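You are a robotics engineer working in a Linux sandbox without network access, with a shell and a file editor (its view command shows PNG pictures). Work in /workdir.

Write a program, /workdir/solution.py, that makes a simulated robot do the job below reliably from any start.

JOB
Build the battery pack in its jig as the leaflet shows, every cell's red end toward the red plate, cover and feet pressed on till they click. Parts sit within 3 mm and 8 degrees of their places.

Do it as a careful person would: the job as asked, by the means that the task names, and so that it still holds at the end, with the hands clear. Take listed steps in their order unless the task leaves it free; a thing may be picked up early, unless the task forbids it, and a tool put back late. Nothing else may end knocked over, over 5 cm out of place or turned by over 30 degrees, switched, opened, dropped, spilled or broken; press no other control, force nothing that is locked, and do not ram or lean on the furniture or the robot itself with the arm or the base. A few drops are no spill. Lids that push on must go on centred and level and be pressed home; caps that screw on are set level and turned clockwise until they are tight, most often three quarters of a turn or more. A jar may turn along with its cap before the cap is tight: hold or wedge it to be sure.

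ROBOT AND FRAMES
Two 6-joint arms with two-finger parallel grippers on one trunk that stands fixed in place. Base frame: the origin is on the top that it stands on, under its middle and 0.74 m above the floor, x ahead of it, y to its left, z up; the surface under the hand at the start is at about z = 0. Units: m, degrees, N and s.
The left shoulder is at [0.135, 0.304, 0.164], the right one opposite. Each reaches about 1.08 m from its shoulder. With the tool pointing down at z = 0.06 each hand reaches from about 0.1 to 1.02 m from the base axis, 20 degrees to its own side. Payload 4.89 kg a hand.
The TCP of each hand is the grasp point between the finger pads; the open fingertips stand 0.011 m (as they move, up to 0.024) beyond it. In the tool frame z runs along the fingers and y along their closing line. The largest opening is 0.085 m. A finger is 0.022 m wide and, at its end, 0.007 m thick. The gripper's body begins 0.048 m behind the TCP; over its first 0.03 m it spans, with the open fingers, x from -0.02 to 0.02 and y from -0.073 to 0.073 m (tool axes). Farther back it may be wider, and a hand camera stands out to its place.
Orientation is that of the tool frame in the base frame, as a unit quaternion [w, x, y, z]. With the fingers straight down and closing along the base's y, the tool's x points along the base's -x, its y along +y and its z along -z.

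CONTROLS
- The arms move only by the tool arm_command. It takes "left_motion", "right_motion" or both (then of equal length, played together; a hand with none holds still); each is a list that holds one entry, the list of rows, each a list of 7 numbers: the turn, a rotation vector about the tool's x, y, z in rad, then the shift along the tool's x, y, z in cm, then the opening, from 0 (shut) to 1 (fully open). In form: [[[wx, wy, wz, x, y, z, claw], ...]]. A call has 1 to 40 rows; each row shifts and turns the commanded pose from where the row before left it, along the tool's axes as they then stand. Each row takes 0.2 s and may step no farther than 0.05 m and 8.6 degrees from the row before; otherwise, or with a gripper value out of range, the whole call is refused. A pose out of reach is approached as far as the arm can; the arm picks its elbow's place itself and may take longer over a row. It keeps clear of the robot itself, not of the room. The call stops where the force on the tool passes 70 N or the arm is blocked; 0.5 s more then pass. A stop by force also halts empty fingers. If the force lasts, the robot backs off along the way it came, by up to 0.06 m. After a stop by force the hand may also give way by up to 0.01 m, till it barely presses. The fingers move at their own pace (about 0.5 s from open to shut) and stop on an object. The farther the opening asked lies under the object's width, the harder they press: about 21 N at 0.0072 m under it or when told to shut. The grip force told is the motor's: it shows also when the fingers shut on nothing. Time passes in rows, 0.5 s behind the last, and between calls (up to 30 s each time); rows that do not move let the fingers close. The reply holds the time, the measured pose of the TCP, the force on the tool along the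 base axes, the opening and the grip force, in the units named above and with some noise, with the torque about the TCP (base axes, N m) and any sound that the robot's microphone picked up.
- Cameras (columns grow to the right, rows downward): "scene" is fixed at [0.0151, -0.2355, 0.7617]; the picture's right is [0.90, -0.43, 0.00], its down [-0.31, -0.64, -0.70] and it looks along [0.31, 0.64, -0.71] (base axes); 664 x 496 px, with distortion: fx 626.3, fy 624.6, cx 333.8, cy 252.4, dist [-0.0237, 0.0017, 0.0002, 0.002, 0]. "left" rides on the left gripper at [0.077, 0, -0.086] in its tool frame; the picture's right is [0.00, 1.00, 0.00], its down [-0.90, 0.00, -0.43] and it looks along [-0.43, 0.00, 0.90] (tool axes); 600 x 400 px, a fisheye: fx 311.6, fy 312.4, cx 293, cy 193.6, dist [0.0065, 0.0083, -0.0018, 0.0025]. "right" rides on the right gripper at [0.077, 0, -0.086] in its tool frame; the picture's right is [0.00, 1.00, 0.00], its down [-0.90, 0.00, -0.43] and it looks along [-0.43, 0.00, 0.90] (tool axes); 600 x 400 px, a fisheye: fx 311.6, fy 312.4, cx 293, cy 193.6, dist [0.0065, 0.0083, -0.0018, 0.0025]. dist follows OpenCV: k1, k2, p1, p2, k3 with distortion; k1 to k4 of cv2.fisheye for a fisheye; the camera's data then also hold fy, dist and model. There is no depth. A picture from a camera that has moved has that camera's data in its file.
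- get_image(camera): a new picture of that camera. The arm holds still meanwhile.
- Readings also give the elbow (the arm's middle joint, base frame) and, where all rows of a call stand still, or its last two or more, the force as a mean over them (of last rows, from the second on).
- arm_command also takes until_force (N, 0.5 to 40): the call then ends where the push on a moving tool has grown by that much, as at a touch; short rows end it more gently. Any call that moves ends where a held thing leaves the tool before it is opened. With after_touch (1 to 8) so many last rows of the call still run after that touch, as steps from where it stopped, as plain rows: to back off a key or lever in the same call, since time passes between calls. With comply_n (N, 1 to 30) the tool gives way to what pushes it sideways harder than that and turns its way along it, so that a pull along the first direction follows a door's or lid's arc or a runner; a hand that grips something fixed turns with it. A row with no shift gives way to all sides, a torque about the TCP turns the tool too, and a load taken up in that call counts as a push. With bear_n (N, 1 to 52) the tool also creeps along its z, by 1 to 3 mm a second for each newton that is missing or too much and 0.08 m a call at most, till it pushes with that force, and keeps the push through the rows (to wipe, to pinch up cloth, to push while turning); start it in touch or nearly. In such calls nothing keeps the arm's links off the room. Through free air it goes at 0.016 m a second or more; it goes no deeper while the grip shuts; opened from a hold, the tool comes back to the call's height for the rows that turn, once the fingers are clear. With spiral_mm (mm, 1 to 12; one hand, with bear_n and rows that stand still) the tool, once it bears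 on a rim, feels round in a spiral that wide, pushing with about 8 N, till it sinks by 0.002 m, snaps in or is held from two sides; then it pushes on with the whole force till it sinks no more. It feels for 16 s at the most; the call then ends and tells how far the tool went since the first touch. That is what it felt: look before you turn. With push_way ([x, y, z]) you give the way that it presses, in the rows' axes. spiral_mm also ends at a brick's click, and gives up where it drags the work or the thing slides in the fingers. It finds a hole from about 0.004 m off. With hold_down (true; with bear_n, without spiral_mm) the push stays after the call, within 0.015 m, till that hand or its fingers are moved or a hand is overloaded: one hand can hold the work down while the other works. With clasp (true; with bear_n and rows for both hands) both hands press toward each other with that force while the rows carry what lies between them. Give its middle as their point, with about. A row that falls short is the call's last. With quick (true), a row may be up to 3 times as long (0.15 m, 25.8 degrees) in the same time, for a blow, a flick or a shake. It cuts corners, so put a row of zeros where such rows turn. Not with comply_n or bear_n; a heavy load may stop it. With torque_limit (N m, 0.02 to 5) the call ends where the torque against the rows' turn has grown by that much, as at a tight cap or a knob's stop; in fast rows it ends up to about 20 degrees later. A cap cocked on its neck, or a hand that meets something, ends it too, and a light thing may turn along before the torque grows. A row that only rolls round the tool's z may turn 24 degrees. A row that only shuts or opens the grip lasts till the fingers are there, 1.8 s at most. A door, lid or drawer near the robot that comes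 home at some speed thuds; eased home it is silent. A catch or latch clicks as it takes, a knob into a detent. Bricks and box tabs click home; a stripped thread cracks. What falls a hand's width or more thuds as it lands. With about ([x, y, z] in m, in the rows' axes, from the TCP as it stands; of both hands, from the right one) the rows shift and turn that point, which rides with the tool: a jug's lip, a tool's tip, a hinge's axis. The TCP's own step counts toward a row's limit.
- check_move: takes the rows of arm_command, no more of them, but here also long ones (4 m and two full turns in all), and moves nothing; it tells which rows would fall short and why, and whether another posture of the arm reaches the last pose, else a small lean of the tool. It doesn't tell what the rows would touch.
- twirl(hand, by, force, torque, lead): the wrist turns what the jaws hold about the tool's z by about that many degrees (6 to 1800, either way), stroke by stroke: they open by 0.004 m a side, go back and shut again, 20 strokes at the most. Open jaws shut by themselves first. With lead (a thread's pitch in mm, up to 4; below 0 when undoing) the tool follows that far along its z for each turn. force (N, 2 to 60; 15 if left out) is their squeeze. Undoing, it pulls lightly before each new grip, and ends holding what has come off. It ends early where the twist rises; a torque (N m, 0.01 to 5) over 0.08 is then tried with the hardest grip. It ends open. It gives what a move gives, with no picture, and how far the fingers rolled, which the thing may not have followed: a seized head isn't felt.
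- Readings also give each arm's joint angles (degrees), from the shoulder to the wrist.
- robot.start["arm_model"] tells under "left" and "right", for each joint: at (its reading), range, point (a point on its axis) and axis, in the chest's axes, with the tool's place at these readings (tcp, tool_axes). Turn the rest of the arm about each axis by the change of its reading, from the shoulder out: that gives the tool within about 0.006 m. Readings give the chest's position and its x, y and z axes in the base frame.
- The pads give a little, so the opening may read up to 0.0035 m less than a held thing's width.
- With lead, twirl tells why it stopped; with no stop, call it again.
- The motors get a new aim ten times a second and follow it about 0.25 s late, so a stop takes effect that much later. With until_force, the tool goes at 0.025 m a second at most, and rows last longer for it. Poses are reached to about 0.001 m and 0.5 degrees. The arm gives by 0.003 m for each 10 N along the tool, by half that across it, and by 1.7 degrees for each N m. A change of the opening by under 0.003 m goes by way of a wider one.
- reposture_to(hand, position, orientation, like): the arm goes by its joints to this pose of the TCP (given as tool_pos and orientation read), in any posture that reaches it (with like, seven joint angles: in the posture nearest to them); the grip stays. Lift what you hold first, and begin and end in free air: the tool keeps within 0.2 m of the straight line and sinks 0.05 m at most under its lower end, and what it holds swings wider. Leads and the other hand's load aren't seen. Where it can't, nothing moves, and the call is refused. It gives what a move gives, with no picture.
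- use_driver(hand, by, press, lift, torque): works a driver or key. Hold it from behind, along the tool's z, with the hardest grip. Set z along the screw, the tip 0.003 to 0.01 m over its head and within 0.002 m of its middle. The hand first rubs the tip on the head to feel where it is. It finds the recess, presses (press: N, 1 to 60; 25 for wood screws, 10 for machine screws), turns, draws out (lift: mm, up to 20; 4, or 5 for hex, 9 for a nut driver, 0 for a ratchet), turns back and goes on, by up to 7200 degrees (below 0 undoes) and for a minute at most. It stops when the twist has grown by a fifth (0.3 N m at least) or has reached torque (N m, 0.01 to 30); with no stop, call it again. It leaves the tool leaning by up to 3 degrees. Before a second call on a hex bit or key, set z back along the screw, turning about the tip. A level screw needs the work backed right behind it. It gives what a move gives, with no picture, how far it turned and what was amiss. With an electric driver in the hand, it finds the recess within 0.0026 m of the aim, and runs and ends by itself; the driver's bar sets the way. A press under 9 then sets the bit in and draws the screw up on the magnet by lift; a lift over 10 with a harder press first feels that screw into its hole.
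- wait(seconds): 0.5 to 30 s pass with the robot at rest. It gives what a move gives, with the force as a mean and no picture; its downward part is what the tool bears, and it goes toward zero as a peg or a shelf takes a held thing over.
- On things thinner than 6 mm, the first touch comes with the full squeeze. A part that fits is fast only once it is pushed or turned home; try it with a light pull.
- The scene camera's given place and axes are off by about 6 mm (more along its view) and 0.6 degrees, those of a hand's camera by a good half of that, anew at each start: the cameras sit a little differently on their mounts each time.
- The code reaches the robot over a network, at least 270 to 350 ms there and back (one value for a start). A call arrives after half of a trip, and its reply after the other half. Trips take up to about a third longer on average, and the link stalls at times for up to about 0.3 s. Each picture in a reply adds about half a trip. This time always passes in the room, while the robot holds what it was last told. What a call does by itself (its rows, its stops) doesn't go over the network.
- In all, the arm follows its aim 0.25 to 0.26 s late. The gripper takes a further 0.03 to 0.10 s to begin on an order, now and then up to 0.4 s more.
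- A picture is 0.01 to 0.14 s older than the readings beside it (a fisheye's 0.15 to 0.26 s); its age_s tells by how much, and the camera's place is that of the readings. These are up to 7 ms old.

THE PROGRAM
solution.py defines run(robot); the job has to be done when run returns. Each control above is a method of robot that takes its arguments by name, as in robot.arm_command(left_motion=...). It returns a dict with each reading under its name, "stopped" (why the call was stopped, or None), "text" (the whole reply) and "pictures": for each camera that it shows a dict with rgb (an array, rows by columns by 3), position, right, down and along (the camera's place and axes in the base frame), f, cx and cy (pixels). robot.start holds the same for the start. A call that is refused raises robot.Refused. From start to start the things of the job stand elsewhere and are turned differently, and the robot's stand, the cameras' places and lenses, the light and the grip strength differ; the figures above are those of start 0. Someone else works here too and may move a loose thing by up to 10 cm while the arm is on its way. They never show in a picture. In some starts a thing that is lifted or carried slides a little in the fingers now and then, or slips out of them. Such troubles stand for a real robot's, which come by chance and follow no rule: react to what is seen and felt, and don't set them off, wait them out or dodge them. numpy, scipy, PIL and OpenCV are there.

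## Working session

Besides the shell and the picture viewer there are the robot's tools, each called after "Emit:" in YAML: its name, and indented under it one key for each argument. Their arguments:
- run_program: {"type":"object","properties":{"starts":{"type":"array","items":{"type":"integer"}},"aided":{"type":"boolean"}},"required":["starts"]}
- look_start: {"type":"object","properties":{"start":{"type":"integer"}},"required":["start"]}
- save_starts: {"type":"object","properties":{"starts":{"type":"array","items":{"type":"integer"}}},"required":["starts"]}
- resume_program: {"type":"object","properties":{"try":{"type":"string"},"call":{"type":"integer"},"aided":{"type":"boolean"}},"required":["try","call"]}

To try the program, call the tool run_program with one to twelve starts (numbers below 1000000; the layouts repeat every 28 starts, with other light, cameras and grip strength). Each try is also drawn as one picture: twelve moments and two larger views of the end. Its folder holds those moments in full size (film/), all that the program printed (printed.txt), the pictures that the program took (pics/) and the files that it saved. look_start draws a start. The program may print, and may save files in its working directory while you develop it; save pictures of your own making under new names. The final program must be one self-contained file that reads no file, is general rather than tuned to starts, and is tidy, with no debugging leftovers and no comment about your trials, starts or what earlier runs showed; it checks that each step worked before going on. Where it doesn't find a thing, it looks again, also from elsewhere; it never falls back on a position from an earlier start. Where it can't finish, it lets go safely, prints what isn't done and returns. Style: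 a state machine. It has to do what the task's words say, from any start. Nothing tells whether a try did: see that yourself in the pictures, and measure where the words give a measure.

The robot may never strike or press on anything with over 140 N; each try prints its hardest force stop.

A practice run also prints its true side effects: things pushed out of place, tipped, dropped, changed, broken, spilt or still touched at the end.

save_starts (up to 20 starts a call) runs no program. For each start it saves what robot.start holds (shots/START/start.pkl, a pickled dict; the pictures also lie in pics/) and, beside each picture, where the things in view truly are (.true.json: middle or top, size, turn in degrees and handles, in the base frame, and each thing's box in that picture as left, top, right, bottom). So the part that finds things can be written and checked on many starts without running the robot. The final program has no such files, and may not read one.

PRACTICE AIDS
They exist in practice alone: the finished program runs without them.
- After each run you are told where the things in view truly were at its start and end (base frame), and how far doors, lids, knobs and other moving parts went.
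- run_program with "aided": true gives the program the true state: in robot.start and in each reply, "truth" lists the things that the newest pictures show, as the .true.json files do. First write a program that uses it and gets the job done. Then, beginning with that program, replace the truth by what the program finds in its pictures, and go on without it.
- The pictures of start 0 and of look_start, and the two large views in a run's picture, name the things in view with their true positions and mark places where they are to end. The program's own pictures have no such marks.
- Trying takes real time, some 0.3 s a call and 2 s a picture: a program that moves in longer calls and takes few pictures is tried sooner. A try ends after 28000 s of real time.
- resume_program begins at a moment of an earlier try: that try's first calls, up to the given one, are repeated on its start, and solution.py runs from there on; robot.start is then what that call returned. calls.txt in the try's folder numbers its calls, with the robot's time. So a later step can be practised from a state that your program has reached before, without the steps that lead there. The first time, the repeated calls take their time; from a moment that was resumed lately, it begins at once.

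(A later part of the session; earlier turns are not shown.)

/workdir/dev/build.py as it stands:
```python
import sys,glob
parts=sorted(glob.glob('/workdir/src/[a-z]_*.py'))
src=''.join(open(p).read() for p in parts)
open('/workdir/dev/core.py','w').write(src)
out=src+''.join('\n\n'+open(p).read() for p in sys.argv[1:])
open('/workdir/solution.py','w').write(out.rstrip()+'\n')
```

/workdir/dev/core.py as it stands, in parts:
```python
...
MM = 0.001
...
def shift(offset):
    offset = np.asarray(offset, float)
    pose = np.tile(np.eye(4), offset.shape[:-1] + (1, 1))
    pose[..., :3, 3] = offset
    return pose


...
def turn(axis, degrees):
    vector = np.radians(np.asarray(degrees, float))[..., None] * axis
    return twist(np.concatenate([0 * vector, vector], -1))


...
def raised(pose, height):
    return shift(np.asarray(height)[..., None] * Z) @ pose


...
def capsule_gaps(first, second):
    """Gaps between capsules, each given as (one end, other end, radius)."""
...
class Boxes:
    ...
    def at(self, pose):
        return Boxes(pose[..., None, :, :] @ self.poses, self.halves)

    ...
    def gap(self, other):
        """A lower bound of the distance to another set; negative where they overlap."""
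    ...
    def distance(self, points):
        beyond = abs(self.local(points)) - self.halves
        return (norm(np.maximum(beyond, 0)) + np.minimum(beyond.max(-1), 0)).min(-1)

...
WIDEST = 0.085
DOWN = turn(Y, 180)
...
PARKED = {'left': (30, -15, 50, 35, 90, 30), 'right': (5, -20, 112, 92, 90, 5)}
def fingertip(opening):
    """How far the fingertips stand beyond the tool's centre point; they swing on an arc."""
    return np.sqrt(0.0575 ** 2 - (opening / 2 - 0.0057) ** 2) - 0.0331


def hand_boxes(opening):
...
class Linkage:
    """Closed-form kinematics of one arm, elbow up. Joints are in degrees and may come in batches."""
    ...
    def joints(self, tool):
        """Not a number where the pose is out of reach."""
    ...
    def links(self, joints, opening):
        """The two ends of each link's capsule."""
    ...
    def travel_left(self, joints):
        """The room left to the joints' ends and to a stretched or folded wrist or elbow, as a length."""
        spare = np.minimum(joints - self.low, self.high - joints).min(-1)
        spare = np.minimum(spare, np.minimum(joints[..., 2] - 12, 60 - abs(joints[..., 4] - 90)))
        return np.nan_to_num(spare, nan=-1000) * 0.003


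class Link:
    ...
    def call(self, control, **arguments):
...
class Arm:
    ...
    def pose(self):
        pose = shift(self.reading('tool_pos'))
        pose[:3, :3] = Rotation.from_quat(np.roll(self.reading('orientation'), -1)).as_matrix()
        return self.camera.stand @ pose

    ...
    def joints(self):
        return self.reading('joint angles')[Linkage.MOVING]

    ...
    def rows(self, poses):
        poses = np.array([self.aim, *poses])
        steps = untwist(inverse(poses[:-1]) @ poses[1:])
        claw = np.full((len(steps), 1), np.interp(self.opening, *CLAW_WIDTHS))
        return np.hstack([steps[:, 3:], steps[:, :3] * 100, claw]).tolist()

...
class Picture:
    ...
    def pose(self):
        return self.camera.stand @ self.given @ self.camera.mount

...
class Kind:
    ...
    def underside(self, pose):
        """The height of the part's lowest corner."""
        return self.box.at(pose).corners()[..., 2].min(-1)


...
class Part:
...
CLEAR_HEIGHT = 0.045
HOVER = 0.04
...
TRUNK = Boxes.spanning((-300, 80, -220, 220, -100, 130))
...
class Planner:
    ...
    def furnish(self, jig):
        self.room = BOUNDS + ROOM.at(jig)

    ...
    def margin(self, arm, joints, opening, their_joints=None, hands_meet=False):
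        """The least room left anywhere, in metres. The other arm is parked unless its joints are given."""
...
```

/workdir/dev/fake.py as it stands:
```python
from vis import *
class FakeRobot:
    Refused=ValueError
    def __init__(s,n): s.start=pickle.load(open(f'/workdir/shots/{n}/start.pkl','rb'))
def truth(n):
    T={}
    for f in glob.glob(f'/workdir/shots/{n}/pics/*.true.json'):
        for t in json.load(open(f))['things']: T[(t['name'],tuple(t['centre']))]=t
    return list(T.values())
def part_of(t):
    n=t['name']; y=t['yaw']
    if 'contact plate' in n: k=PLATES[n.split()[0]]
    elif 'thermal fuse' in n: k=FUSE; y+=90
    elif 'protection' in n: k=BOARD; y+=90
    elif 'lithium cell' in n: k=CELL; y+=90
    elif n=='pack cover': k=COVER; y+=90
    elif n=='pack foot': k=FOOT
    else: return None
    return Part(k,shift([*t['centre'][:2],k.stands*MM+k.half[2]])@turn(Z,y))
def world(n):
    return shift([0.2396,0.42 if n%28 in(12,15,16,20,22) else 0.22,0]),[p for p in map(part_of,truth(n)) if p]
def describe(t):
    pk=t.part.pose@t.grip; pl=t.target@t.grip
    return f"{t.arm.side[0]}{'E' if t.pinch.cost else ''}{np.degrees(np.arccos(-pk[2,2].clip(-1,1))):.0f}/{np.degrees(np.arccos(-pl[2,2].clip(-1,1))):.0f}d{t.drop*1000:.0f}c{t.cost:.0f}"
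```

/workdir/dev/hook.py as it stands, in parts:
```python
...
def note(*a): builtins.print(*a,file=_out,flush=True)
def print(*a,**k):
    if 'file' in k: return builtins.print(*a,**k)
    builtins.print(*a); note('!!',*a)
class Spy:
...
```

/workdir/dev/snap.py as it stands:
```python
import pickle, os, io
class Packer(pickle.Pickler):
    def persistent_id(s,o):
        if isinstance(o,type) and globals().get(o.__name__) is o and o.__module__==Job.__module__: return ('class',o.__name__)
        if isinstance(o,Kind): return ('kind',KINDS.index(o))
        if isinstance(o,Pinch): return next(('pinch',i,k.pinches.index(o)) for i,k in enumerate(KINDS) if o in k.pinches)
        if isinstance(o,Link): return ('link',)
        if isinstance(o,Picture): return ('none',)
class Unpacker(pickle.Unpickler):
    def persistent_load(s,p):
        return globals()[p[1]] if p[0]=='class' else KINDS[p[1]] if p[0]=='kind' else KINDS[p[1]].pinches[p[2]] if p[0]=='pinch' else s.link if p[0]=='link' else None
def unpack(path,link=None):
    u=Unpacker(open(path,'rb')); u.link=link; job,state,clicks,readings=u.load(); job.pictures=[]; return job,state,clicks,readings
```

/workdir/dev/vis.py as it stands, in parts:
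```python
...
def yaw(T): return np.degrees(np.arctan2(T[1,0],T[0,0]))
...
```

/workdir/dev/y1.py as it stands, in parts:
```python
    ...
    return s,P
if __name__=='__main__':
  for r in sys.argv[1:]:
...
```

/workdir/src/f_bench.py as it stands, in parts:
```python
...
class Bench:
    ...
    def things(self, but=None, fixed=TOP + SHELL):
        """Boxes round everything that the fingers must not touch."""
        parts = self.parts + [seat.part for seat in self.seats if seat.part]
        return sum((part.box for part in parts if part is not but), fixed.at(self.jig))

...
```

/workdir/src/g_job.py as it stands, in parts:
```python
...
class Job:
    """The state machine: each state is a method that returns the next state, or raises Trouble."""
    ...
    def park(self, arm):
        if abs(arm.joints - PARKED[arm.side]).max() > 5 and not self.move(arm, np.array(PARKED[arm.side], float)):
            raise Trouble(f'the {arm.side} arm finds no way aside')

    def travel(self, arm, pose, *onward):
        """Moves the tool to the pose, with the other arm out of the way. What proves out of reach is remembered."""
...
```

```bash
kill -- -$(cat /tmp/bash_jobs.1000/b891baa68446/pid); cd /workdir/dev; cat > z1.py <<'E'
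from fake import *
def terms(P,arm,joints,opening):
    linkage, guards, other = arm.linkage, Linkage.GUARDS, P.other(arm)
    spare=linkage.travel_left(joints); a,b=linkage.links(joints,opening); i,j=Linkage.OWN_PAIRS
    own=capsule_gaps((a[i],b[i],guards[i]),(a[j],b[j],guards[j]))
    bt=capsule_gaps((a[:,None],b[:,None],guards[:,None]),(*other.linkage.links(PARKED[other.side],WIDEST),guards))
    pts=a[:,None]+(b-a)[:,None]*np.linspace(0,1,4)[:,None]
    room=P.room.distance(pts).min(-1)-Linkage.RADII-0.004; trunk=(TRUNK.distance(pts).min(-1)-Linkage.RADII)[5:]
    bench=(pts[...,2].min(-1)-Linkage.RADII)[2:11]-0.03
    T={'travel':spare,f'own{i[own.argmin()]},{j[own.argmin()]}':own.min(),f'between{np.unravel_index(bt.argmin(),bt.shape)}':bt.min(),f'room{room.argmin()}':room.min(),f'trunk{trunk.argmin()+5}':trunk.min(),'bench':bench.min()}
    k=min(T,key=T.get); return f"{k.replace('np.int64','')}={T[k]*1000:.0f}"
def explain(job,part,top=3):
    P=job.planner; things=job.bench.things(but=part)
    for arm in job.arms:
        for k,pinch in enumerate(part.kind.pinches):
            grips,costs=pinch.grips(part.kind.half); tools=part.pose@grips
            st=np.stack([tools,tools@shift(-HOVER*Z),raised(tools,max(CLEAR_HEIGHT-part.kind.underside(part.pose),0.02))])
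            J=arm.linkage.joints(st); room=P.margin(arm,J,pinch.opening); gap=hand_boxes(pinch.opening).at(tools).gap(things)
            slant=np.degrees(np.arccos(-tools[:,2,2].clip(-1,1))); ok=(gap>MM)&(slant<56)
            o=[]
            for g in [g for g in np.argsort(-room.min(0)) if ok[g]][:top]:
                s=room[:,g].argmin(); o.append(f'slant {slant[g]:.0f} st{s} '+(terms(P,arm,J[s,g],pinch.opening) if not np.isnan(J[s,g]).any() else 'nan'))
            print('  ',arm.side,k,int(ok.sum()),'|'.join(o))
if __name__=='__main__':
  for a in sys.argv[1:]:
    n,name=a.split(':'); n=int(n)
    job=Job(FakeRobot(n)); J,parts=world(n); job.planner.furnish(J); b=job.bench; b.jig=J; b.parts=parts
    part=[p for p in parts if p.kind.name.startswith(name)][0]; print(a,part.pose[:3,3],yaw(part.pose).round())
    explain(job,part)
    for t in (J@[s for s in b.seats if s.kind is part.kind][0].pose@part.kind.symmetries)[:1]:
        print(' at seat'); b.parts=[]; explain(job,Part(part.kind,raised(t,0.008)),1)
E
python3 z1.py 14:blue 12:blue 15:blue 16:cover 16:blue 8:blue 19:blue 20:blue 22:blue 24:blue | grep -v " 0 $" | grep -vE "(left|right) [23] .*slant" | cut -c1-150
```

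```text
14:blue [0.161   0.479   0.01325] -23.0
   left 0 102 slant 15 st2 own9,2=-60|slant 15 st1 room10=-65|slant 10 st2 own9,2=-67
   left 1 34 slant 40 st0 own15,0=-7|slant 40 st0 own14,0=-7|slant 35 st0 own15,0=-8
   right 0 102 slant 0 st0 between((10), (1))=-23|slant 0 st1 between((10), (1))=-25|slant 5 st0 between((9), (1))=-25
   right 1 34 slant 40 st0 between((14), (0))=-7|slant 40 st0 between((15), (0))=-7|slant 35 st0 between((15), (0))=-8
 at seat
   left 0 102 slant 25 st0 room0=52
   left 1 34 slant 30 st0 own10,5=46
   right 0 102 slant 0 st0 bench=63
   right 1 34 slant 0 st0 bench=63
12:blue [0.199   0.679   0.01325] -16.0
   left 0 102 slant 5 st0 travel=26|slant 5 st0 travel=24|slant 0 st0 room7=21
   left 1 34 slant 40 st2 room12=23|slant 35 st0 room12=22|slant 30 st0 room12=20
   right 0 102 slant 40 st0 nan|slant 40 st0 nan|slant 40 st0 nan
   right 1 34 slant 40 st0 nan|slant 35 st0 nan|slant 30 st0 nan
 at seat
   left 0 102 slant 30 st0 bench=51
   left 1 34 slant 40 st2 own9,2=6
   right 0 102 slant 5 st1 between((9), (1))=37
   right 1 34 slant 0 st0 between((11), (0))=28
15:blue [0.162   0.674   0.01325] 7.0
   left 0 102 slant 0 st0 travel=26|slant 0 st0 room7=21|slant 0 st0 room7=16
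   left 1 34 slant 10 st0 room12=12|slant 10 st0 room11=12|slant 5 st0 room12=11
   right 0 102 slant 40 st0 nan|slant 40 st0 nan|slant 40 st0 nan
   right 1 34 slant 40 st0 nan|slant 35 st0 nan|slant 30 st0 nan
 at seat
   left 0 102 slant 30 st0 bench=51
   left 1 34 slant 40 st2 own9,2=6
   right 0 102 slant 5 st0 between((9), (1))=37
   right 1 34 slant 0 st0 between((12), (0))=28
16:cover [0.48   0.414  0.0068] 1.0
   left 0 110 slant 5 st0 room11=-6|slant 5 st0 room12=-6|slant 10 st0 room12=-6
   right 0 110 slant 10 st0 room12=-7|slant 10 st0 room11=-7|slant 15 st0 room11=-7
 at seat
   left 0 110 slant 25 st2 own9,2=-11
   right 0 110 slant 25 st0 between((11), (0))=25
16:blue [0.211   0.68    0.01325] -30.0
   left 0 102 slant 5 st0 travel=29|slant 5 st0 travel=27|slant 5 st0 travel=25
   left 1 34 slant 35 st0 room12=31|slant 30 st2 room12=29|slant 40 st0 bench=27
   right 0 102 slant 40 st0 nan|slant 40 st0 nan|slant 40 st0 nan
   right 1 34 slant 40 st0 nan|slant 35 st0 nan|slant 30 st0 nan
 at seat
   left 0 102 slant 30 st0 bench=51
   left 1 34 slant 40 st2 own9,2=6
   right 0 102 slant 5 st0 between((9), (1))=37
   right 1 34 slant 0 st0 between((12), (0))=28
8:blue [0.173   0.395   0.01325] 26.0
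   left 0 102 slant 40 st0 own14,0=6|slant 35 st0 own15,0=5|slant 35 st0 own14,0=5
   left 1 34 slant 30 st2 own9,2=-15|slant 35 st1 room6=-26|slant 35 st1 room6=-26
   right 0 102 slant 40 st0 between((14), (0))=6|slant 35 st0 between((15), (0))=5|slant 35 st0 between((14), (0))=5
   right 1 34 slant 25 st0 between((16), (0))=-5|slant 25 st0 between((13), (0))=-5|slant 20 st0 between((13), (0))=-5
 at seat
   left 0 102 slant 25 st0 room0=52
   left 1 34 slant 30 st0 own10,5=46
   right 0 102 slant 0 st0 bench=63
   right 1 34 slant 0 st0 bench=63
19:blue [0.164   0.437   0.01325] -2.0
   left 0 102 slant 30 st0 own6,1=-82|slant 30 st0 own6,1=-82|slant 30 st0 own6,1=-82
   left 1 34 slant 30 st0 own15,0=-2|slant 35 st1 room6=-8|slant 35 st1 room6=-8
   right 0 102 slant 5 st2 between((11), (1))=-33|slant 5 st2 between((12), (1))=-33|slant 5 st0 between((11), (1))=-36
   right 1 34 slant 40 st0 between((14), (0))=-0|slant 40 st0 between((15), (0))=-0|slant 35 st0 between((15), (0))=-1
 at seat
   left 0 102 slant 25 st0 room0=52
   left 1 34 slant 30 st2 own10,5=46
   right 0 102 slant 0 st0 bench=63
   right 1 34 slant 0 st0 bench=63
20:blue [0.196   0.677   0.01325] -14.0
   left 0 102 slant 5 st0 travel=25|slant 0 st1 room7=23|slant 5 st0 own6,1=21
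   left 1 34 slant 40 st0 room12=24|slant 35 st0 room12=22|slant 30 st0 room11=20
   right 0 102 slant 40 st0 nan|slant 40 st0 nan|slant 40 st0 nan
   right 1 34 slant 40 st0 nan|slant 35 st0 nan|slant 30 st0 nan
 at seat
   left 0 102 slant 30 st0 bench=51
   left 1 34 slant 40 st2 own9,2=6
   right 0 102 slant 5 st0 between((9), (1))=37
   right 1 34 slant 0 st0 between((12), (0))=28
22:blue [0.184   0.671   0.01325] 5.0
   left 0 102 slant 0 st0 travel=28|slant 0 st1 room7=24|slant 0 st0 room7=19
   left 1 34 slant 10 st0 room12=15|slant 10 st0 room11=15|slant 5 st0 room11=14
   right 0 102 slant 40 st0 nan|slant 40 st0 nan|slant 40 st0 nan
   right 1 34 slant 40 st0 nan|slant 35 st0 nan|slant 30 st0 nan
 at seat
   left 0 102 slant 30 st0 bench=51
   left 1 34 slant 40 st2 own9,2=6
   right 0 102 slant 5 st0 between((9), (1))=36
   right 1 34 slant 0 st0 between((12), (0))=28
24:blue [0.184   0.427   0.01325] 20.0
   left 0 102 slant 30 st2 own6,1=-2|slant 30 st2 own6,1=-2|slant 40 st1 room8=-124
   left 1 34 slant 25 st1 room6=-7|slant 20 st2 own9,2=-15|slant 25 st0 own10,2=-24
   right 0 102 slant 40 st0 between((12), (0))=1|slant 40 st0 between((11), (0))=1|slant 35 st0 between((11), (0))=-1
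   right 1 34 slant 15 st0 between((13), (0))=12|slant 10 st0 between((9), (1))=8|slant 5 st0 between((9), (1))=-1
 at seat
   left 0 102 slant 25 st0 room0=52
   left 1 34 slant 30 st0 own10,5=46
   right 0 102 slant 0 st0 bench=63
   right 1 34 slant 0 st0 bench=63
```

```bash
cd /workdir; grep -h -m3 "fall short" runs/*/log.txt runs/*/out.txt runs/*/printed.txt | cut -c1-600 | head -5; cat > dev/x.py <<'E'
def run(robot):
    spy=Spy(robot); job=Job(spy); P=job.planner; J=shift([0.24,0.22,0]); P.furnish(J); L,R=job.arms; rng=np.random.default_rng(0)
    job.park(L); base=L.linkage.base; res=[]
    start=shift([0.26,0.44,0.12])@turn(Z,157)@turn(Y,0)@DOWN
    for azim in (157,-23):
        R.opening=0.047
        if not job.travel(R,shift([0.27,0.42,0.12])@turn(Z,azim)@DOWN): note('no',azim); continue
        for k in range(130):
            R.opening=rng.choice([0.047,0.047,0.017])
            lean=rng.uniform(0,50)*(-1 if azim>90 else 1); yw=azim+rng.uniform(-25,45); ang=np.radians(rng.uniform(-15,35))
            out=np.array([np.cos(ang),np.sin(ang),0]); tip=base*(1,1,0)+out*0.165+Z*rng.uniform(0.012,0.022)
            T=shift(tip)@turn(Z,yw)@turn(Y,lean)@DOWN@shift(-fingertip(R.opening)*Z)
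            poses=[raised(T,0.04)]+[shift(-out*0.002*i)@T for i in range(39)]
            if np.isnan(R.linkage.joints(T)).any(): continue
            text=job.link.call('check_move',right_motion=[R.rows(poses)])['text']
            res.append((np.array(poses),R.opening,text))
    note(res[0][2]); note(res[1][2]); pickle.dump((res,L.joints),open('probe.pkl','wb'))
E
python3 dev/build.py dev/snap.py dev/hook.py dev/x.py
```

```text
154 check_move {'left_motion': 15} left hand would fall short: row 15 (row 15: the arm would meet the robot's body; short by 0.021 m and 2.0 degrees; no clear posture reaches the last p
287 check_move {'right_motion': 6} right hand would fall short: row 2, 3, 4, 5, 6 (row 2: the arm would meet the robot's body; short by 0.006 m and 2.0 degrees; no clear posture reaches
311 check_move {'left_motion': 9} left hand would fall short: row 9 (row 9: the arm would meet the robot's body; short by 0.026 m and 3.0 degrees; no clear posture reaches the last pos
{'stopped': None, 'text': "left hand would fall short: row 3, 4 (row 3: the arm would meet the robot's body; short by 0.03 m and 0.0 degrees; no clear posture reaches the last pose from here; it does with the tool turned by [-11.0, 11.0, 0.0] degrees about the base axes)", 'left hand would fall short': "row 3, 4 (row 3: the arm would meet the robot's body; short by 0.03 m and 0.0 degrees; no clear posture reaches the last pose from here; it does with the tool turned by [-11.0, 11.0, 0.0] degrees about the base axes)", 'truth': [{'name': 'black contact plate', 'centre': [0.273, 0.422, 0.013], '
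check 0.24 0.26 0 left hand would fall short: row 4 (row 4: the arm would meet the robot's body; short by 0.016 m and 0.0 degrees; no clear posture reaches the last pose from here; it does with the tool turned by [-11.0, 11.0, 0.0] degrees about the base axes)
```

Emit:
run_program:
  starts: [14]
  aided: true

```text
start 14: the program ran to its end; ended at 88 s after 190 calls; force stops 0; side effects: none; picture: runs/021_start14/film.png
truly, at the start (base frame, m): black contact plate middle [0.235, 0.448, 0.013], turned -23.0 degrees; blue contact plate middle [0.161, 0.479, 0.013], turned -23.0 degrees; yellow contact plate middle [0.272, 0.432, 0.013], turned -23.0 degrees; red contact plate middle [0.198, 0.463, 0.013], turned -23.0 degrees; green protection board middle [0.394, 0.172, 0.016], turned -88.0 degrees; white thermal fuse middle [0.309, 0.417, 0.013], turned -113.0 degrees; teal lithium cell middle [0.331, 0.267, 0.013], turned 2.0 degrees; teal lithium cell middle [0.333, 0.228, 0.013], turned 2.0 degrees; teal lithium cell middle [0.335, 0.189, 0.013], turned -178.0 degrees; teal lithium cell middle [0.336, 0.15, 0.013], turned 2.0 degrees; teal lithium cell middle [0.338, 0.111, 0.013], turned -178.0 degrees; teal lithium cell middle [0.339, 0.072, 0.013], turned 2.0 degrees; pack cover middle [0.466, 0.208, 0.009], turned -87.0 degrees; pack foot middle [0.363, 0.525, 0.006], turned -58.0 degrees; pack foot middle [0.341, 0.32, 0.006], turned -123.0 degrees; slim netbook battery middle [0.467, -0.055, 0.006], turned -90.0 degrees
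truly, at the end (base frame, m): black contact plate middle [0.235, 0.448, 0.013], turned -23.0 degrees; blue contact plate middle [0.161, 0.479, 0.013], turned -23.0 degrees; yellow contact plate middle [0.272, 0.432, 0.013], turned -23.0 degrees; red contact plate middle [0.198, 0.463, 0.013], turned -23.0 degrees; green protection board middle [0.394, 0.172, 0.016], turned -88.0 degrees; white thermal fuse middle [0.309, 0.417, 0.013], turned -113.0 degrees; teal lithium cell middle [0.331, 0.267, 0.013], turned 2.0 degrees; teal lithium cell middle [0.333, 0.228, 0.013], turned 2.0 degrees; teal lithium cell middle [0.335, 0.189, 0.013], turned -178.0 degrees; teal lithium cell middle [0.336, 0.15, 0.013], turned 2.0 degrees; teal lithium cell middle [0.338, 0.111, 0.013], turned -178.0 degrees; teal lithium cell middle [0.339, 0.072, 0.013], turned 2.0 degrees; pack cover middle [0.466, 0.208, 0.009], turned -87.0 degrees; pack foot middle [0.363, 0.525, 0.006], turned -58.0 degrees; pack foot middle [0.341, 0.32, 0.006], turned -123.0 degrees; contact rack middle [0.235, 0.448, 0.005], turned -113.0 degrees
```

```bash
cd /workdir && ls && ls src dev runs | head -120 && wc -l src/*.py
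```

```text
dev
pics
runs
shots
solution.py
src
start0
view
dev:
base0.py
build.py
cal006.npy
cam0.py
core.py
drops.py
e1.py
fake.py
hook.py
kin0.py
kinbot.py
snap.py
src_v1
sub.py
t1.py
t10.py
t11.py
t12.py
t13.py
t14.py
t2.py
t3.py
t4.py
t5.py
t6.py
t7.py
t8.py
t9.py
u1.py
u2.py
u3.py
u4.py
u5.py
v1.py
v2.py
v3.py
v4.py
v5.py
vis.py
w1.py
w2.py
w3.py
w4.py
w5.py
w6.py
w7.py
x.py
y1.py
y2.py
y3.py
y4.py
z1.py

runs:
002_start2
004_start0
005_start0
006_start0
007_start0
008_start0
009_start1
010_start1
011_start1
012_start1
013_start2
014_start2
015_start12
015_start3
015_start4
015_start5
015_start6
015_start7
016_start0
016_start1
016_start10
016_start11
016_start13
016_start15
016_start17
016_start2
016_start8
016_start9
017_start1
017_start15
018_start1
019_start0
019_start13
019_start9
020_start0
021_start14

src:
a_geometry.py
b_arm.py
c_vision.py
d_parts.py
e_planner.py
f_bench.py
g_job.py
  150 src/a_geometry.py
  215 src/b_arm.py
  233 src/c_vision.py
  299 src/d_parts.py
  230 src/e_planner.py
  127 src/f_bench.py
  435 src/g_job.py
 1689 total
```

```bash
cd /workdir && cat src/a_geometry.py src/b_arm.py
```

```text
"""Builds the six-cell battery pack in its jig, as the leaflet shows.

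Poses are 4 x 4 matrices in metres; the dimensions of parts are written in millimetres.
"""
from dataclasses import dataclass
from enum import Enum, auto
from functools import partial
from itertools import chain, count, islice, product

import cv2
import numpy as np
from scipy.ndimage import gaussian_filter1d
from scipy.optimize import least_squares
from scipy.spatial.transform import Rotation

MM = 0.001
X, Y, Z = np.eye(3)


class Trouble(Exception):
    """A step did not go as planned."""


# ---------------------------------------------------------------- geometry

def shift(offset):
    offset = np.asarray(offset, float)
    pose = np.tile(np.eye(4), offset.shape[:-1] + (1, 1))
    pose[..., :3, 3] = offset
    return pose


def twist(step):
    """The pose of a shift (first three numbers) and a rotation vector (last three)."""
    step = np.asarray(step, float)
    pose = shift(step[..., :3])
    pose[..., :3, :3] = Rotation.from_rotvec(step[..., 3:]).as_matrix()
    return pose


def untwist(pose):
    return np.concatenate([pose[..., :3, 3], Rotation.from_matrix(pose[..., :3, :3]).as_rotvec()], -1)


def turn(axis, degrees):
    vector = np.radians(np.asarray(degrees, float))[..., None] * axis
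    return twist(np.concatenate([0 * vector, vector], -1))


def inverse(pose):
    back = pose.copy()
    back[..., :3, :3] = np.swapaxes(pose[..., :3, :3], -1, -2)
    back[..., :3, 3] = -(pose[..., :3, :3] * pose[..., :3, 3:]).sum(-2)
    return back


def carry(pose, points):
    return np.asarray(points) @ pose[:3, :3].T + pose[:3, 3]


def nudge(pose, step):
    """Shifts a pose and turns it about its own origin, both along the base axes."""
    return shift(pose[:3, 3]) @ twist(step) @ shift(-pose[:3, 3]) @ pose


def difference(goal, pose):
    """The step that nudges pose onto goal."""
    angles = Rotation.from_matrix(goal[:3, :3] @ pose[:3, :3].T).as_rotvec()
    return np.r_[goal[:3, 3] - pose[:3, 3], angles]


def raised(pose, height):
    return shift(np.asarray(height)[..., None] * Z) @ pose


def norm(vectors):
    return np.linalg.norm(vectors, axis=-1)


def unit(vectors):
    return vectors / (norm(vectors)[..., None] + 1e-12)


def dot(a, b):
    return (a * b).sum(-1)


def capsule_gaps(first, second):
    """Gaps between capsules, each given as (one end, other end, radius)."""
    (a0, a1, ra), (b0, b1, rb) = first, second
    u, v, w = a1 - a0, b1 - b0, a0 - b0
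    uu, vv, uv, uw, vw = dot(u, u), dot(v, v), dot(u, v), dot(u, w), dot(v, w)
    s = np.clip((uv * vw - uw * vv) / (uu * vv - uv * uv + 1e-12), 0, 1)
    t = np.clip((uv * s + vw) / vv, 0, 1)
    s = np.clip((uv * t - uw) / uu, 0, 1)
    return norm(w + u * s[..., None] - v * t[..., None]) - ra - rb


class Boxes:
    """A set of oriented boxes; the poses may have leading batch axes."""
    SIGNS = np.array(list(product((-1, 1), repeat=3)))

    def __init__(self, poses, halves):
        self.poses, self.halves = poses, halves

    @classmethod
    def spanning(cls, *spans):
        """Boxes given as (x from, x to, y from, y to, z from, z to) in millimetres."""
        spans = np.array(spans, float).reshape(-1, 3, 2) * MM
        return cls(shift(spans.mean(-1)), abs(spans[..., 1] - spans[..., 0]) / 2)

    def __add__(self, other):
        return Boxes(np.concatenate([self.poses, other.poses]), np.concatenate([self.halves, other.halves]))

    def at(self, pose):
        return Boxes(pose[..., None, :, :] @ self.poses, self.halves)

    def grown(self, margin):
        return Boxes(self.poses, self.halves + margin)

    def corners(self):
        local = self.SIGNS * self.halves[:, None]
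        points = local @ np.swapaxes(self.poses[..., :3, :3], -1, -2) + self.poses[..., None, :3, 3]
        return points.reshape(points.shape[:-3] + (-1, 3))

    def gap(self, other):
        """A lower bound of the distance to another set; negative where they overlap."""
        relative = inverse(other.poses) @ self.poses[..., None, :, :]
        axes, offset = relative[..., :3, :3], relative[..., :3, 3]
        mine, theirs = self.halves[:, None], other.halves
        along_theirs = abs(offset) - theirs - (abs(axes) * mine[..., None, :]).sum(-1)
        along_mine = abs((axes * offset[..., None]).sum(-2)) - mine - (abs(axes) * theirs[..., None]).sum(-2)
        return np.maximum(along_theirs.max(-1), along_mine.max(-1)).min((-1, -2))

    def local(self, points):
        return np.einsum('...mi,mij->...mj', points[..., None, :] - self.poses[:, :3, 3], self.poses[:, :3, :3])

    def distance(self, points):
        beyond = abs(self.local(points)) - self.halves
        return (norm(np.maximum(beyond, 0)) + np.minimum(beyond.max(-1), 0)).min(-1)

    def hide(self, eye, points):
        """Which points have a box between them and the eye."""
        start = self.local(eye)
        way = self.local(points) - start + 1e-12
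        a, b = (-self.halves - start) / way, (self.halves - start) / way
        enters, leaves = np.minimum(a, b).max(-1), np.maximum(a, b).min(-1)
        return ((0 < enters) & (enters < leaves) & (enters < 1)).any(-1)


# ---------------------------------------------------------------- arms

WIDEST = 0.085
DOWN = turn(Y, 180)
CAMERA = np.array([0.077, 0, -0.086])
CLAW_WIDTHS = ((0, 0.008, 0.0207, 0.0429, 0.0644, 0.0725, WIDEST), (0, 0.1, 0.25, 0.5, 0.75, 0.85, 1))
PARKED = {'left': (30, -15, 50, 35, 90, 30), 'right': (5, -20, 112, 92, 90, 5)}


def fingertip(opening):
    """How far the fingertips stand beyond the tool's centre point; they swing on an arc."""
    return np.sqrt(0.0575 ** 2 - (opening / 2 - 0.0057) ** 2) - 0.0331


def hand_boxes(opening):
    inner, tip = opening / 2 / MM, fingertip(opening) / MM
    spans = [(-38, 38, -43, 43, -150, -62), (30, 98, -22, 22, -118, -80)]
    for side in (-1, 1):
        spans += [(-11, 11, side * inner, side * (inner + 7.5), tip - 19, tip),
                  (-11, 11, side * inner, side * (inner + 15), tip - 39, tip - 19),
                  (-20, 20, side * inner, side * (inner + 32), -80, tip - 39)]
    return Boxes.spanning(*spans)


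class Linkage:
    """Closed-form kinematics of one arm, elbow up. Joints are in degrees and may come in batches."""
    UPPER, FORE, SIDE, WRIST, TOOL = 0.425, 0.392, 0.134, 0.1, 0.242
    MOVING = [0, 1, 3, 4, 5, 6]
    # From the base to the fingers: each link's radius, and the radius that the robot keeps clear.
    RADII = np.array([75, 60, 60, 50, 55, 40, 42, 42, 42, 42, 24, 18, 18, 5, 5, 5, 5]) * MM
    GUARDS = np.array([92, 71, 70, 62, 67, 50, 66, 52, 52, 63, 25, 30, 30, 10, 10, 10, 10]) * MM
    SHOULDER, FOREARM, HAND, FINGERS = 2, 5, 9, 11
    OWN_PAIRS = np.array([(a, b) for a in range(6, 17) for b in range(6 if a > 9 else 4 if a > 6 else 3)]).T

    def __init__(self, start, side):
        model = start['arm_model'][side]
        self.base = np.array(start['chest position']) + model['point'][0]
        self.sign = -1 if side == 'left' else 1
        self.low, self.high = np.array(model['range'])[self.MOVING].T

    def plane(self, azimuth):
        """The arm's outward direction and the normal of the plane that it folds in."""
        c, s = np.cos(azimuth), np.sin(azimuth)
        return np.stack([c, s, 0 * c], -1), self.sign * np.stack([-s, c, 0 * c], -1)

    def skeleton(self, joints):
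        """The plane's normal, the elbow, the three wrist points and the tool's pose."""
        a = np.radians(np.moveaxis(np.asarray(joints, float), -1, 0))
        out, normal = self.plane(self.sign * a[0])
        a = a[..., None]

        def leaning(angle):
            return out * np.sin(angle) + Z * np.cos(angle)

        fold = np.pi / 2 + a[1] + a[2] - a[3]
        elbow = self.base + leaning(a[1]) * self.UPPER
        first = elbow + leaning(a[1] + a[2]) * self.FORE
        second = first + normal * self.SIDE
        third = second + leaning(fold) * self.WRIST
        z = leaning(fold + np.pi / 2) * np.sin(a[4]) + normal * np.cos(a[4])
        x = -leaning(fold) * np.cos(a[5]) - np.cross(z, leaning(fold)) * np.sin(self.sign * a[5])
        tool = shift(third + z * self.TOOL)
        tool[..., :3, :3] = np.stack([x, np.cross(z, x), z], -1)
        return normal, elbow, first, second, third, tool

    def tool(self, joints):
        return self.skeleton(joints)[-1]

    def joints(self, tool):
        """Not a number where the pose is out of reach."""
        x, z = tool[..., :3, 0], tool[..., :3, 2]
        third = tool[..., :3, 3] - z * self.TOOL - self.base
        with np.errstate(invalid='ignore'):
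            azimuth = np.arctan2(third[..., 1], third[..., 0]) - self.sign * np.arcsin(self.SIDE / norm(third[..., :2]))
            out, normal = self.plane(azimuth)
            fold = np.arctan2(dot(z, out), z[..., 2]) % (2 * np.pi) - np.pi / 2
            wrist = out * np.sin(fold)[..., None] + Z * np.cos(fold)[..., None]
            second = third - wrist * self.WRIST
            far, up = dot(second, out), second[..., 2]
            bend = np.arccos((far ** 2 + up ** 2 - self.UPPER ** 2 - self.FORE ** 2) / (2 * self.UPPER * self.FORE))
        lift = np.arctan2(far, up) - np.arctan2(self.FORE * np.sin(bend), self.UPPER + self.FORE * np.cos(bend))
        roll = np.arctan2(-dot(x, np.cross(z, wrist)), -dot(x, wrist))
        return np.degrees(np.stack([self.sign * azimuth, lift, bend, np.pi / 2 + lift + bend - fold,
                                    np.arccos(np.clip(dot(z, normal), -1, 1)), self.sign * roll], -1))

    def links(self, joints, opening):
        """The two ends of each link's capsule."""
        n, elbow, first, second, third, tool = self.skeleton(joints)
        base, wrist, z = self.base + 0 * n, unit(third - second), tool[..., :3, 2]
        half, tip = opening / 2, fingertip(opening)
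        ends = [(base - Z * 0.16, base - Z * 0.13), (base - Z * 0.1, base + Z * 0.02),
                (base + n * 0.038, base + n * 0.158), (base + n * 0.138, elbow + n * 0.138),
                (elbow + n * 0.027, elbow + n * 0.147), (elbow + n * 0.007, first + n * 0.007),
                (first - n * 0.013, first + n * 0.127), (second - wrist * 0.01, second + wrist * 0.11),
                (third - z * 0.02, third + z * 0.06)]
        hand = [((0, 0, -0.16), (0, 0, -0.085)), ((0.04, 0, -0.1), (0.08, 0, -0.095))]
        hand += [((0, s * 0.045, -0.075), (0, s * (half + 0.014), tip - 0.05)) for s in (-1, 1)]
        hand += [((x, s * (half + 0.004), tip - 0.04), (x, s * (half + 0.004), tip - 0.004))
                 for s in (-1, 1) for x in (-0.007, 0.007)]
        ends += [tuple(tool[..., :3, :] @ np.r_[point, 1] for point in pair) for pair in hand]
        return np.stack([a for a, _ in ends], -2), np.stack([b for _, b in ends], -2)

    def travel_left(self, joints):
        """The room left to the joints' ends and to a stretched or folded wrist or elbow, as a length."""
        spare = np.minimum(joints - self.low, self.high - joints).min(-1)
        spare = np.minimum(spare, np.minimum(joints[..., 2] - 12, 60 - abs(joints[..., 4] - 90)))
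        return np.nan_to_num(spare, nan=-1000) * 0.003


class Link:
    """The line to the robot; keeps the newest readings and the clicks heard."""

    def __init__(self, robot):
        self.robot, self.readings, self.clicks = robot, robot.start, 0

    def call(self, control, **arguments):
        try:
            reply = getattr(self.robot, control)(**arguments)
        except self.robot.Refused as refusal:
            raise Trouble(f'{control} was refused: {refusal}')
        if 'left_tool_pos' in reply:
            self.readings = reply
            self.clicks += any(sound in reply['text'].partition('heard:')[2] for sound in ('snap', 'click'))
        return reply


class Arm:
    """One arm with its gripper and camera."""

    def __init__(self, link, side):
        self.link, self.side = link, side
        self.linkage = Linkage(link.readings, side)
        self.camera = Camera(link.readings['pictures'][side])
        self.aim = self.pose
        self.opening = min(self.width, WIDEST)
        self.load = None
        self.first_picture = Picture(link.readings['pictures'][side], self.camera, hand_boxes(self.width).at(self.pose))

    def reading(self, name):
        return np.array(self.link.readings[f'{self.side}_{name}'], float)

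    @property
    def pose(self):
        pose = shift(self.reading('tool_pos'))
        pose[:3, :3] = Rotation.from_quat(np.roll(self.reading('orientation'), -1)).as_matrix()
        return self.camera.stand @ pose

    @property
    def joints(self):
        return self.reading('joint angles')[Linkage.MOVING]

    @property
    def width(self):
        return float(self.reading('gripper_width'))

    def rows(self, poses):
        poses = np.array([self.aim, *poses])
        steps = untwist(inverse(poses[:-1]) @ poses[1:])
        claw = np.full((len(steps), 1), np.interp(self.opening, *CLAW_WIDTHS))
        return np.hstack([steps[:, 3:], steps[:, :3] * 100, claw]).tolist()

    def play(self, poses, rest=0, free=True, **options):
        """Runs the tool through the poses. Returns why it was stopped, if it was."""
        poses = list(poses) + [poses[-1]] * rest
        for first in range(0, len(poses), 40):
            batch = poses[first:first + 40]
            reply = self.link.call('arm_command', **{f'{self.side}_motion': [self.rows(batch)]}, **options)
            error = difference(self.pose, batch[-1])
            if reply['stopped'] or norm(error[:3]) > 0.012:
                self.aim = self.pose
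                return reply['stopped'] or 'the arm fell short'
            self.aim = nudge(batch[-1], error * (0.3 if free and rest else 0))
        return None

    def line(self, goal, step):
        way = difference(goal, self.aim)
        rows = int(np.ceil(max(norm(way[:3]) / step, norm(way[3:]) / np.radians(6), 0.1)))
        return [nudge(self.aim, way * (i + 1) / rows) for i in range(rows)]

    def follow(self, poses, rest=2):
        stopped = self.play(poses, rest)
        if stopped:
            raise Trouble(f'the {self.side} arm was stopped: {stopped}')

    def slide(self, goal, step=0.02, rest=2):
        self.follow(self.line(goal, step), rest)

    def feel(self, goal, force, step):
        """Moves in a straight line until the push has grown by force. Tells whether it has."""
        return self.play(self.line(goal, step), free=False, until_force=force) is not None

    def settle(self, goal, frame, slack):
        """Corrects the pose until its error lies within the slack along and about the frame's axes."""
        scatter = np.random.default_rng(0).normal(size=(14, 6)) * np.r_[[0.15 * MM] * 3, [0.001] * 3]
        for attempt, dither in enumerate(scatter):
            error = np.linalg.solve(looseness(frame, slack[:3], slack[3:]), difference(goal, self.pose))
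            if abs(error).max() < 1 + attempt / 12:
                return
            self.slide(nudge(goal, dither), rest=1)

    def set_opening(self, opening):
        self.opening = float(np.clip(opening, 0, WIDEST))
        self.play([self.aim], rest=2, free=False)

    def reaches(self, poses):
        """Asks the robot itself whether it would follow the poses."""
        some = np.unique(np.linspace(0, len(poses) - 1, 40).round().astype(int))
        reply = self.link.call('check_move', **{f'{self.side}_motion': [self.rows(np.array(poses)[some])]})
        return 'fall short' not in reply['text']

    def picture(self):
        data = self.link.call('get_image', camera=self.side)['pictures'][self.side]
        return Picture(data, self.camera, hand_boxes(self.width).at(self.pose))
```

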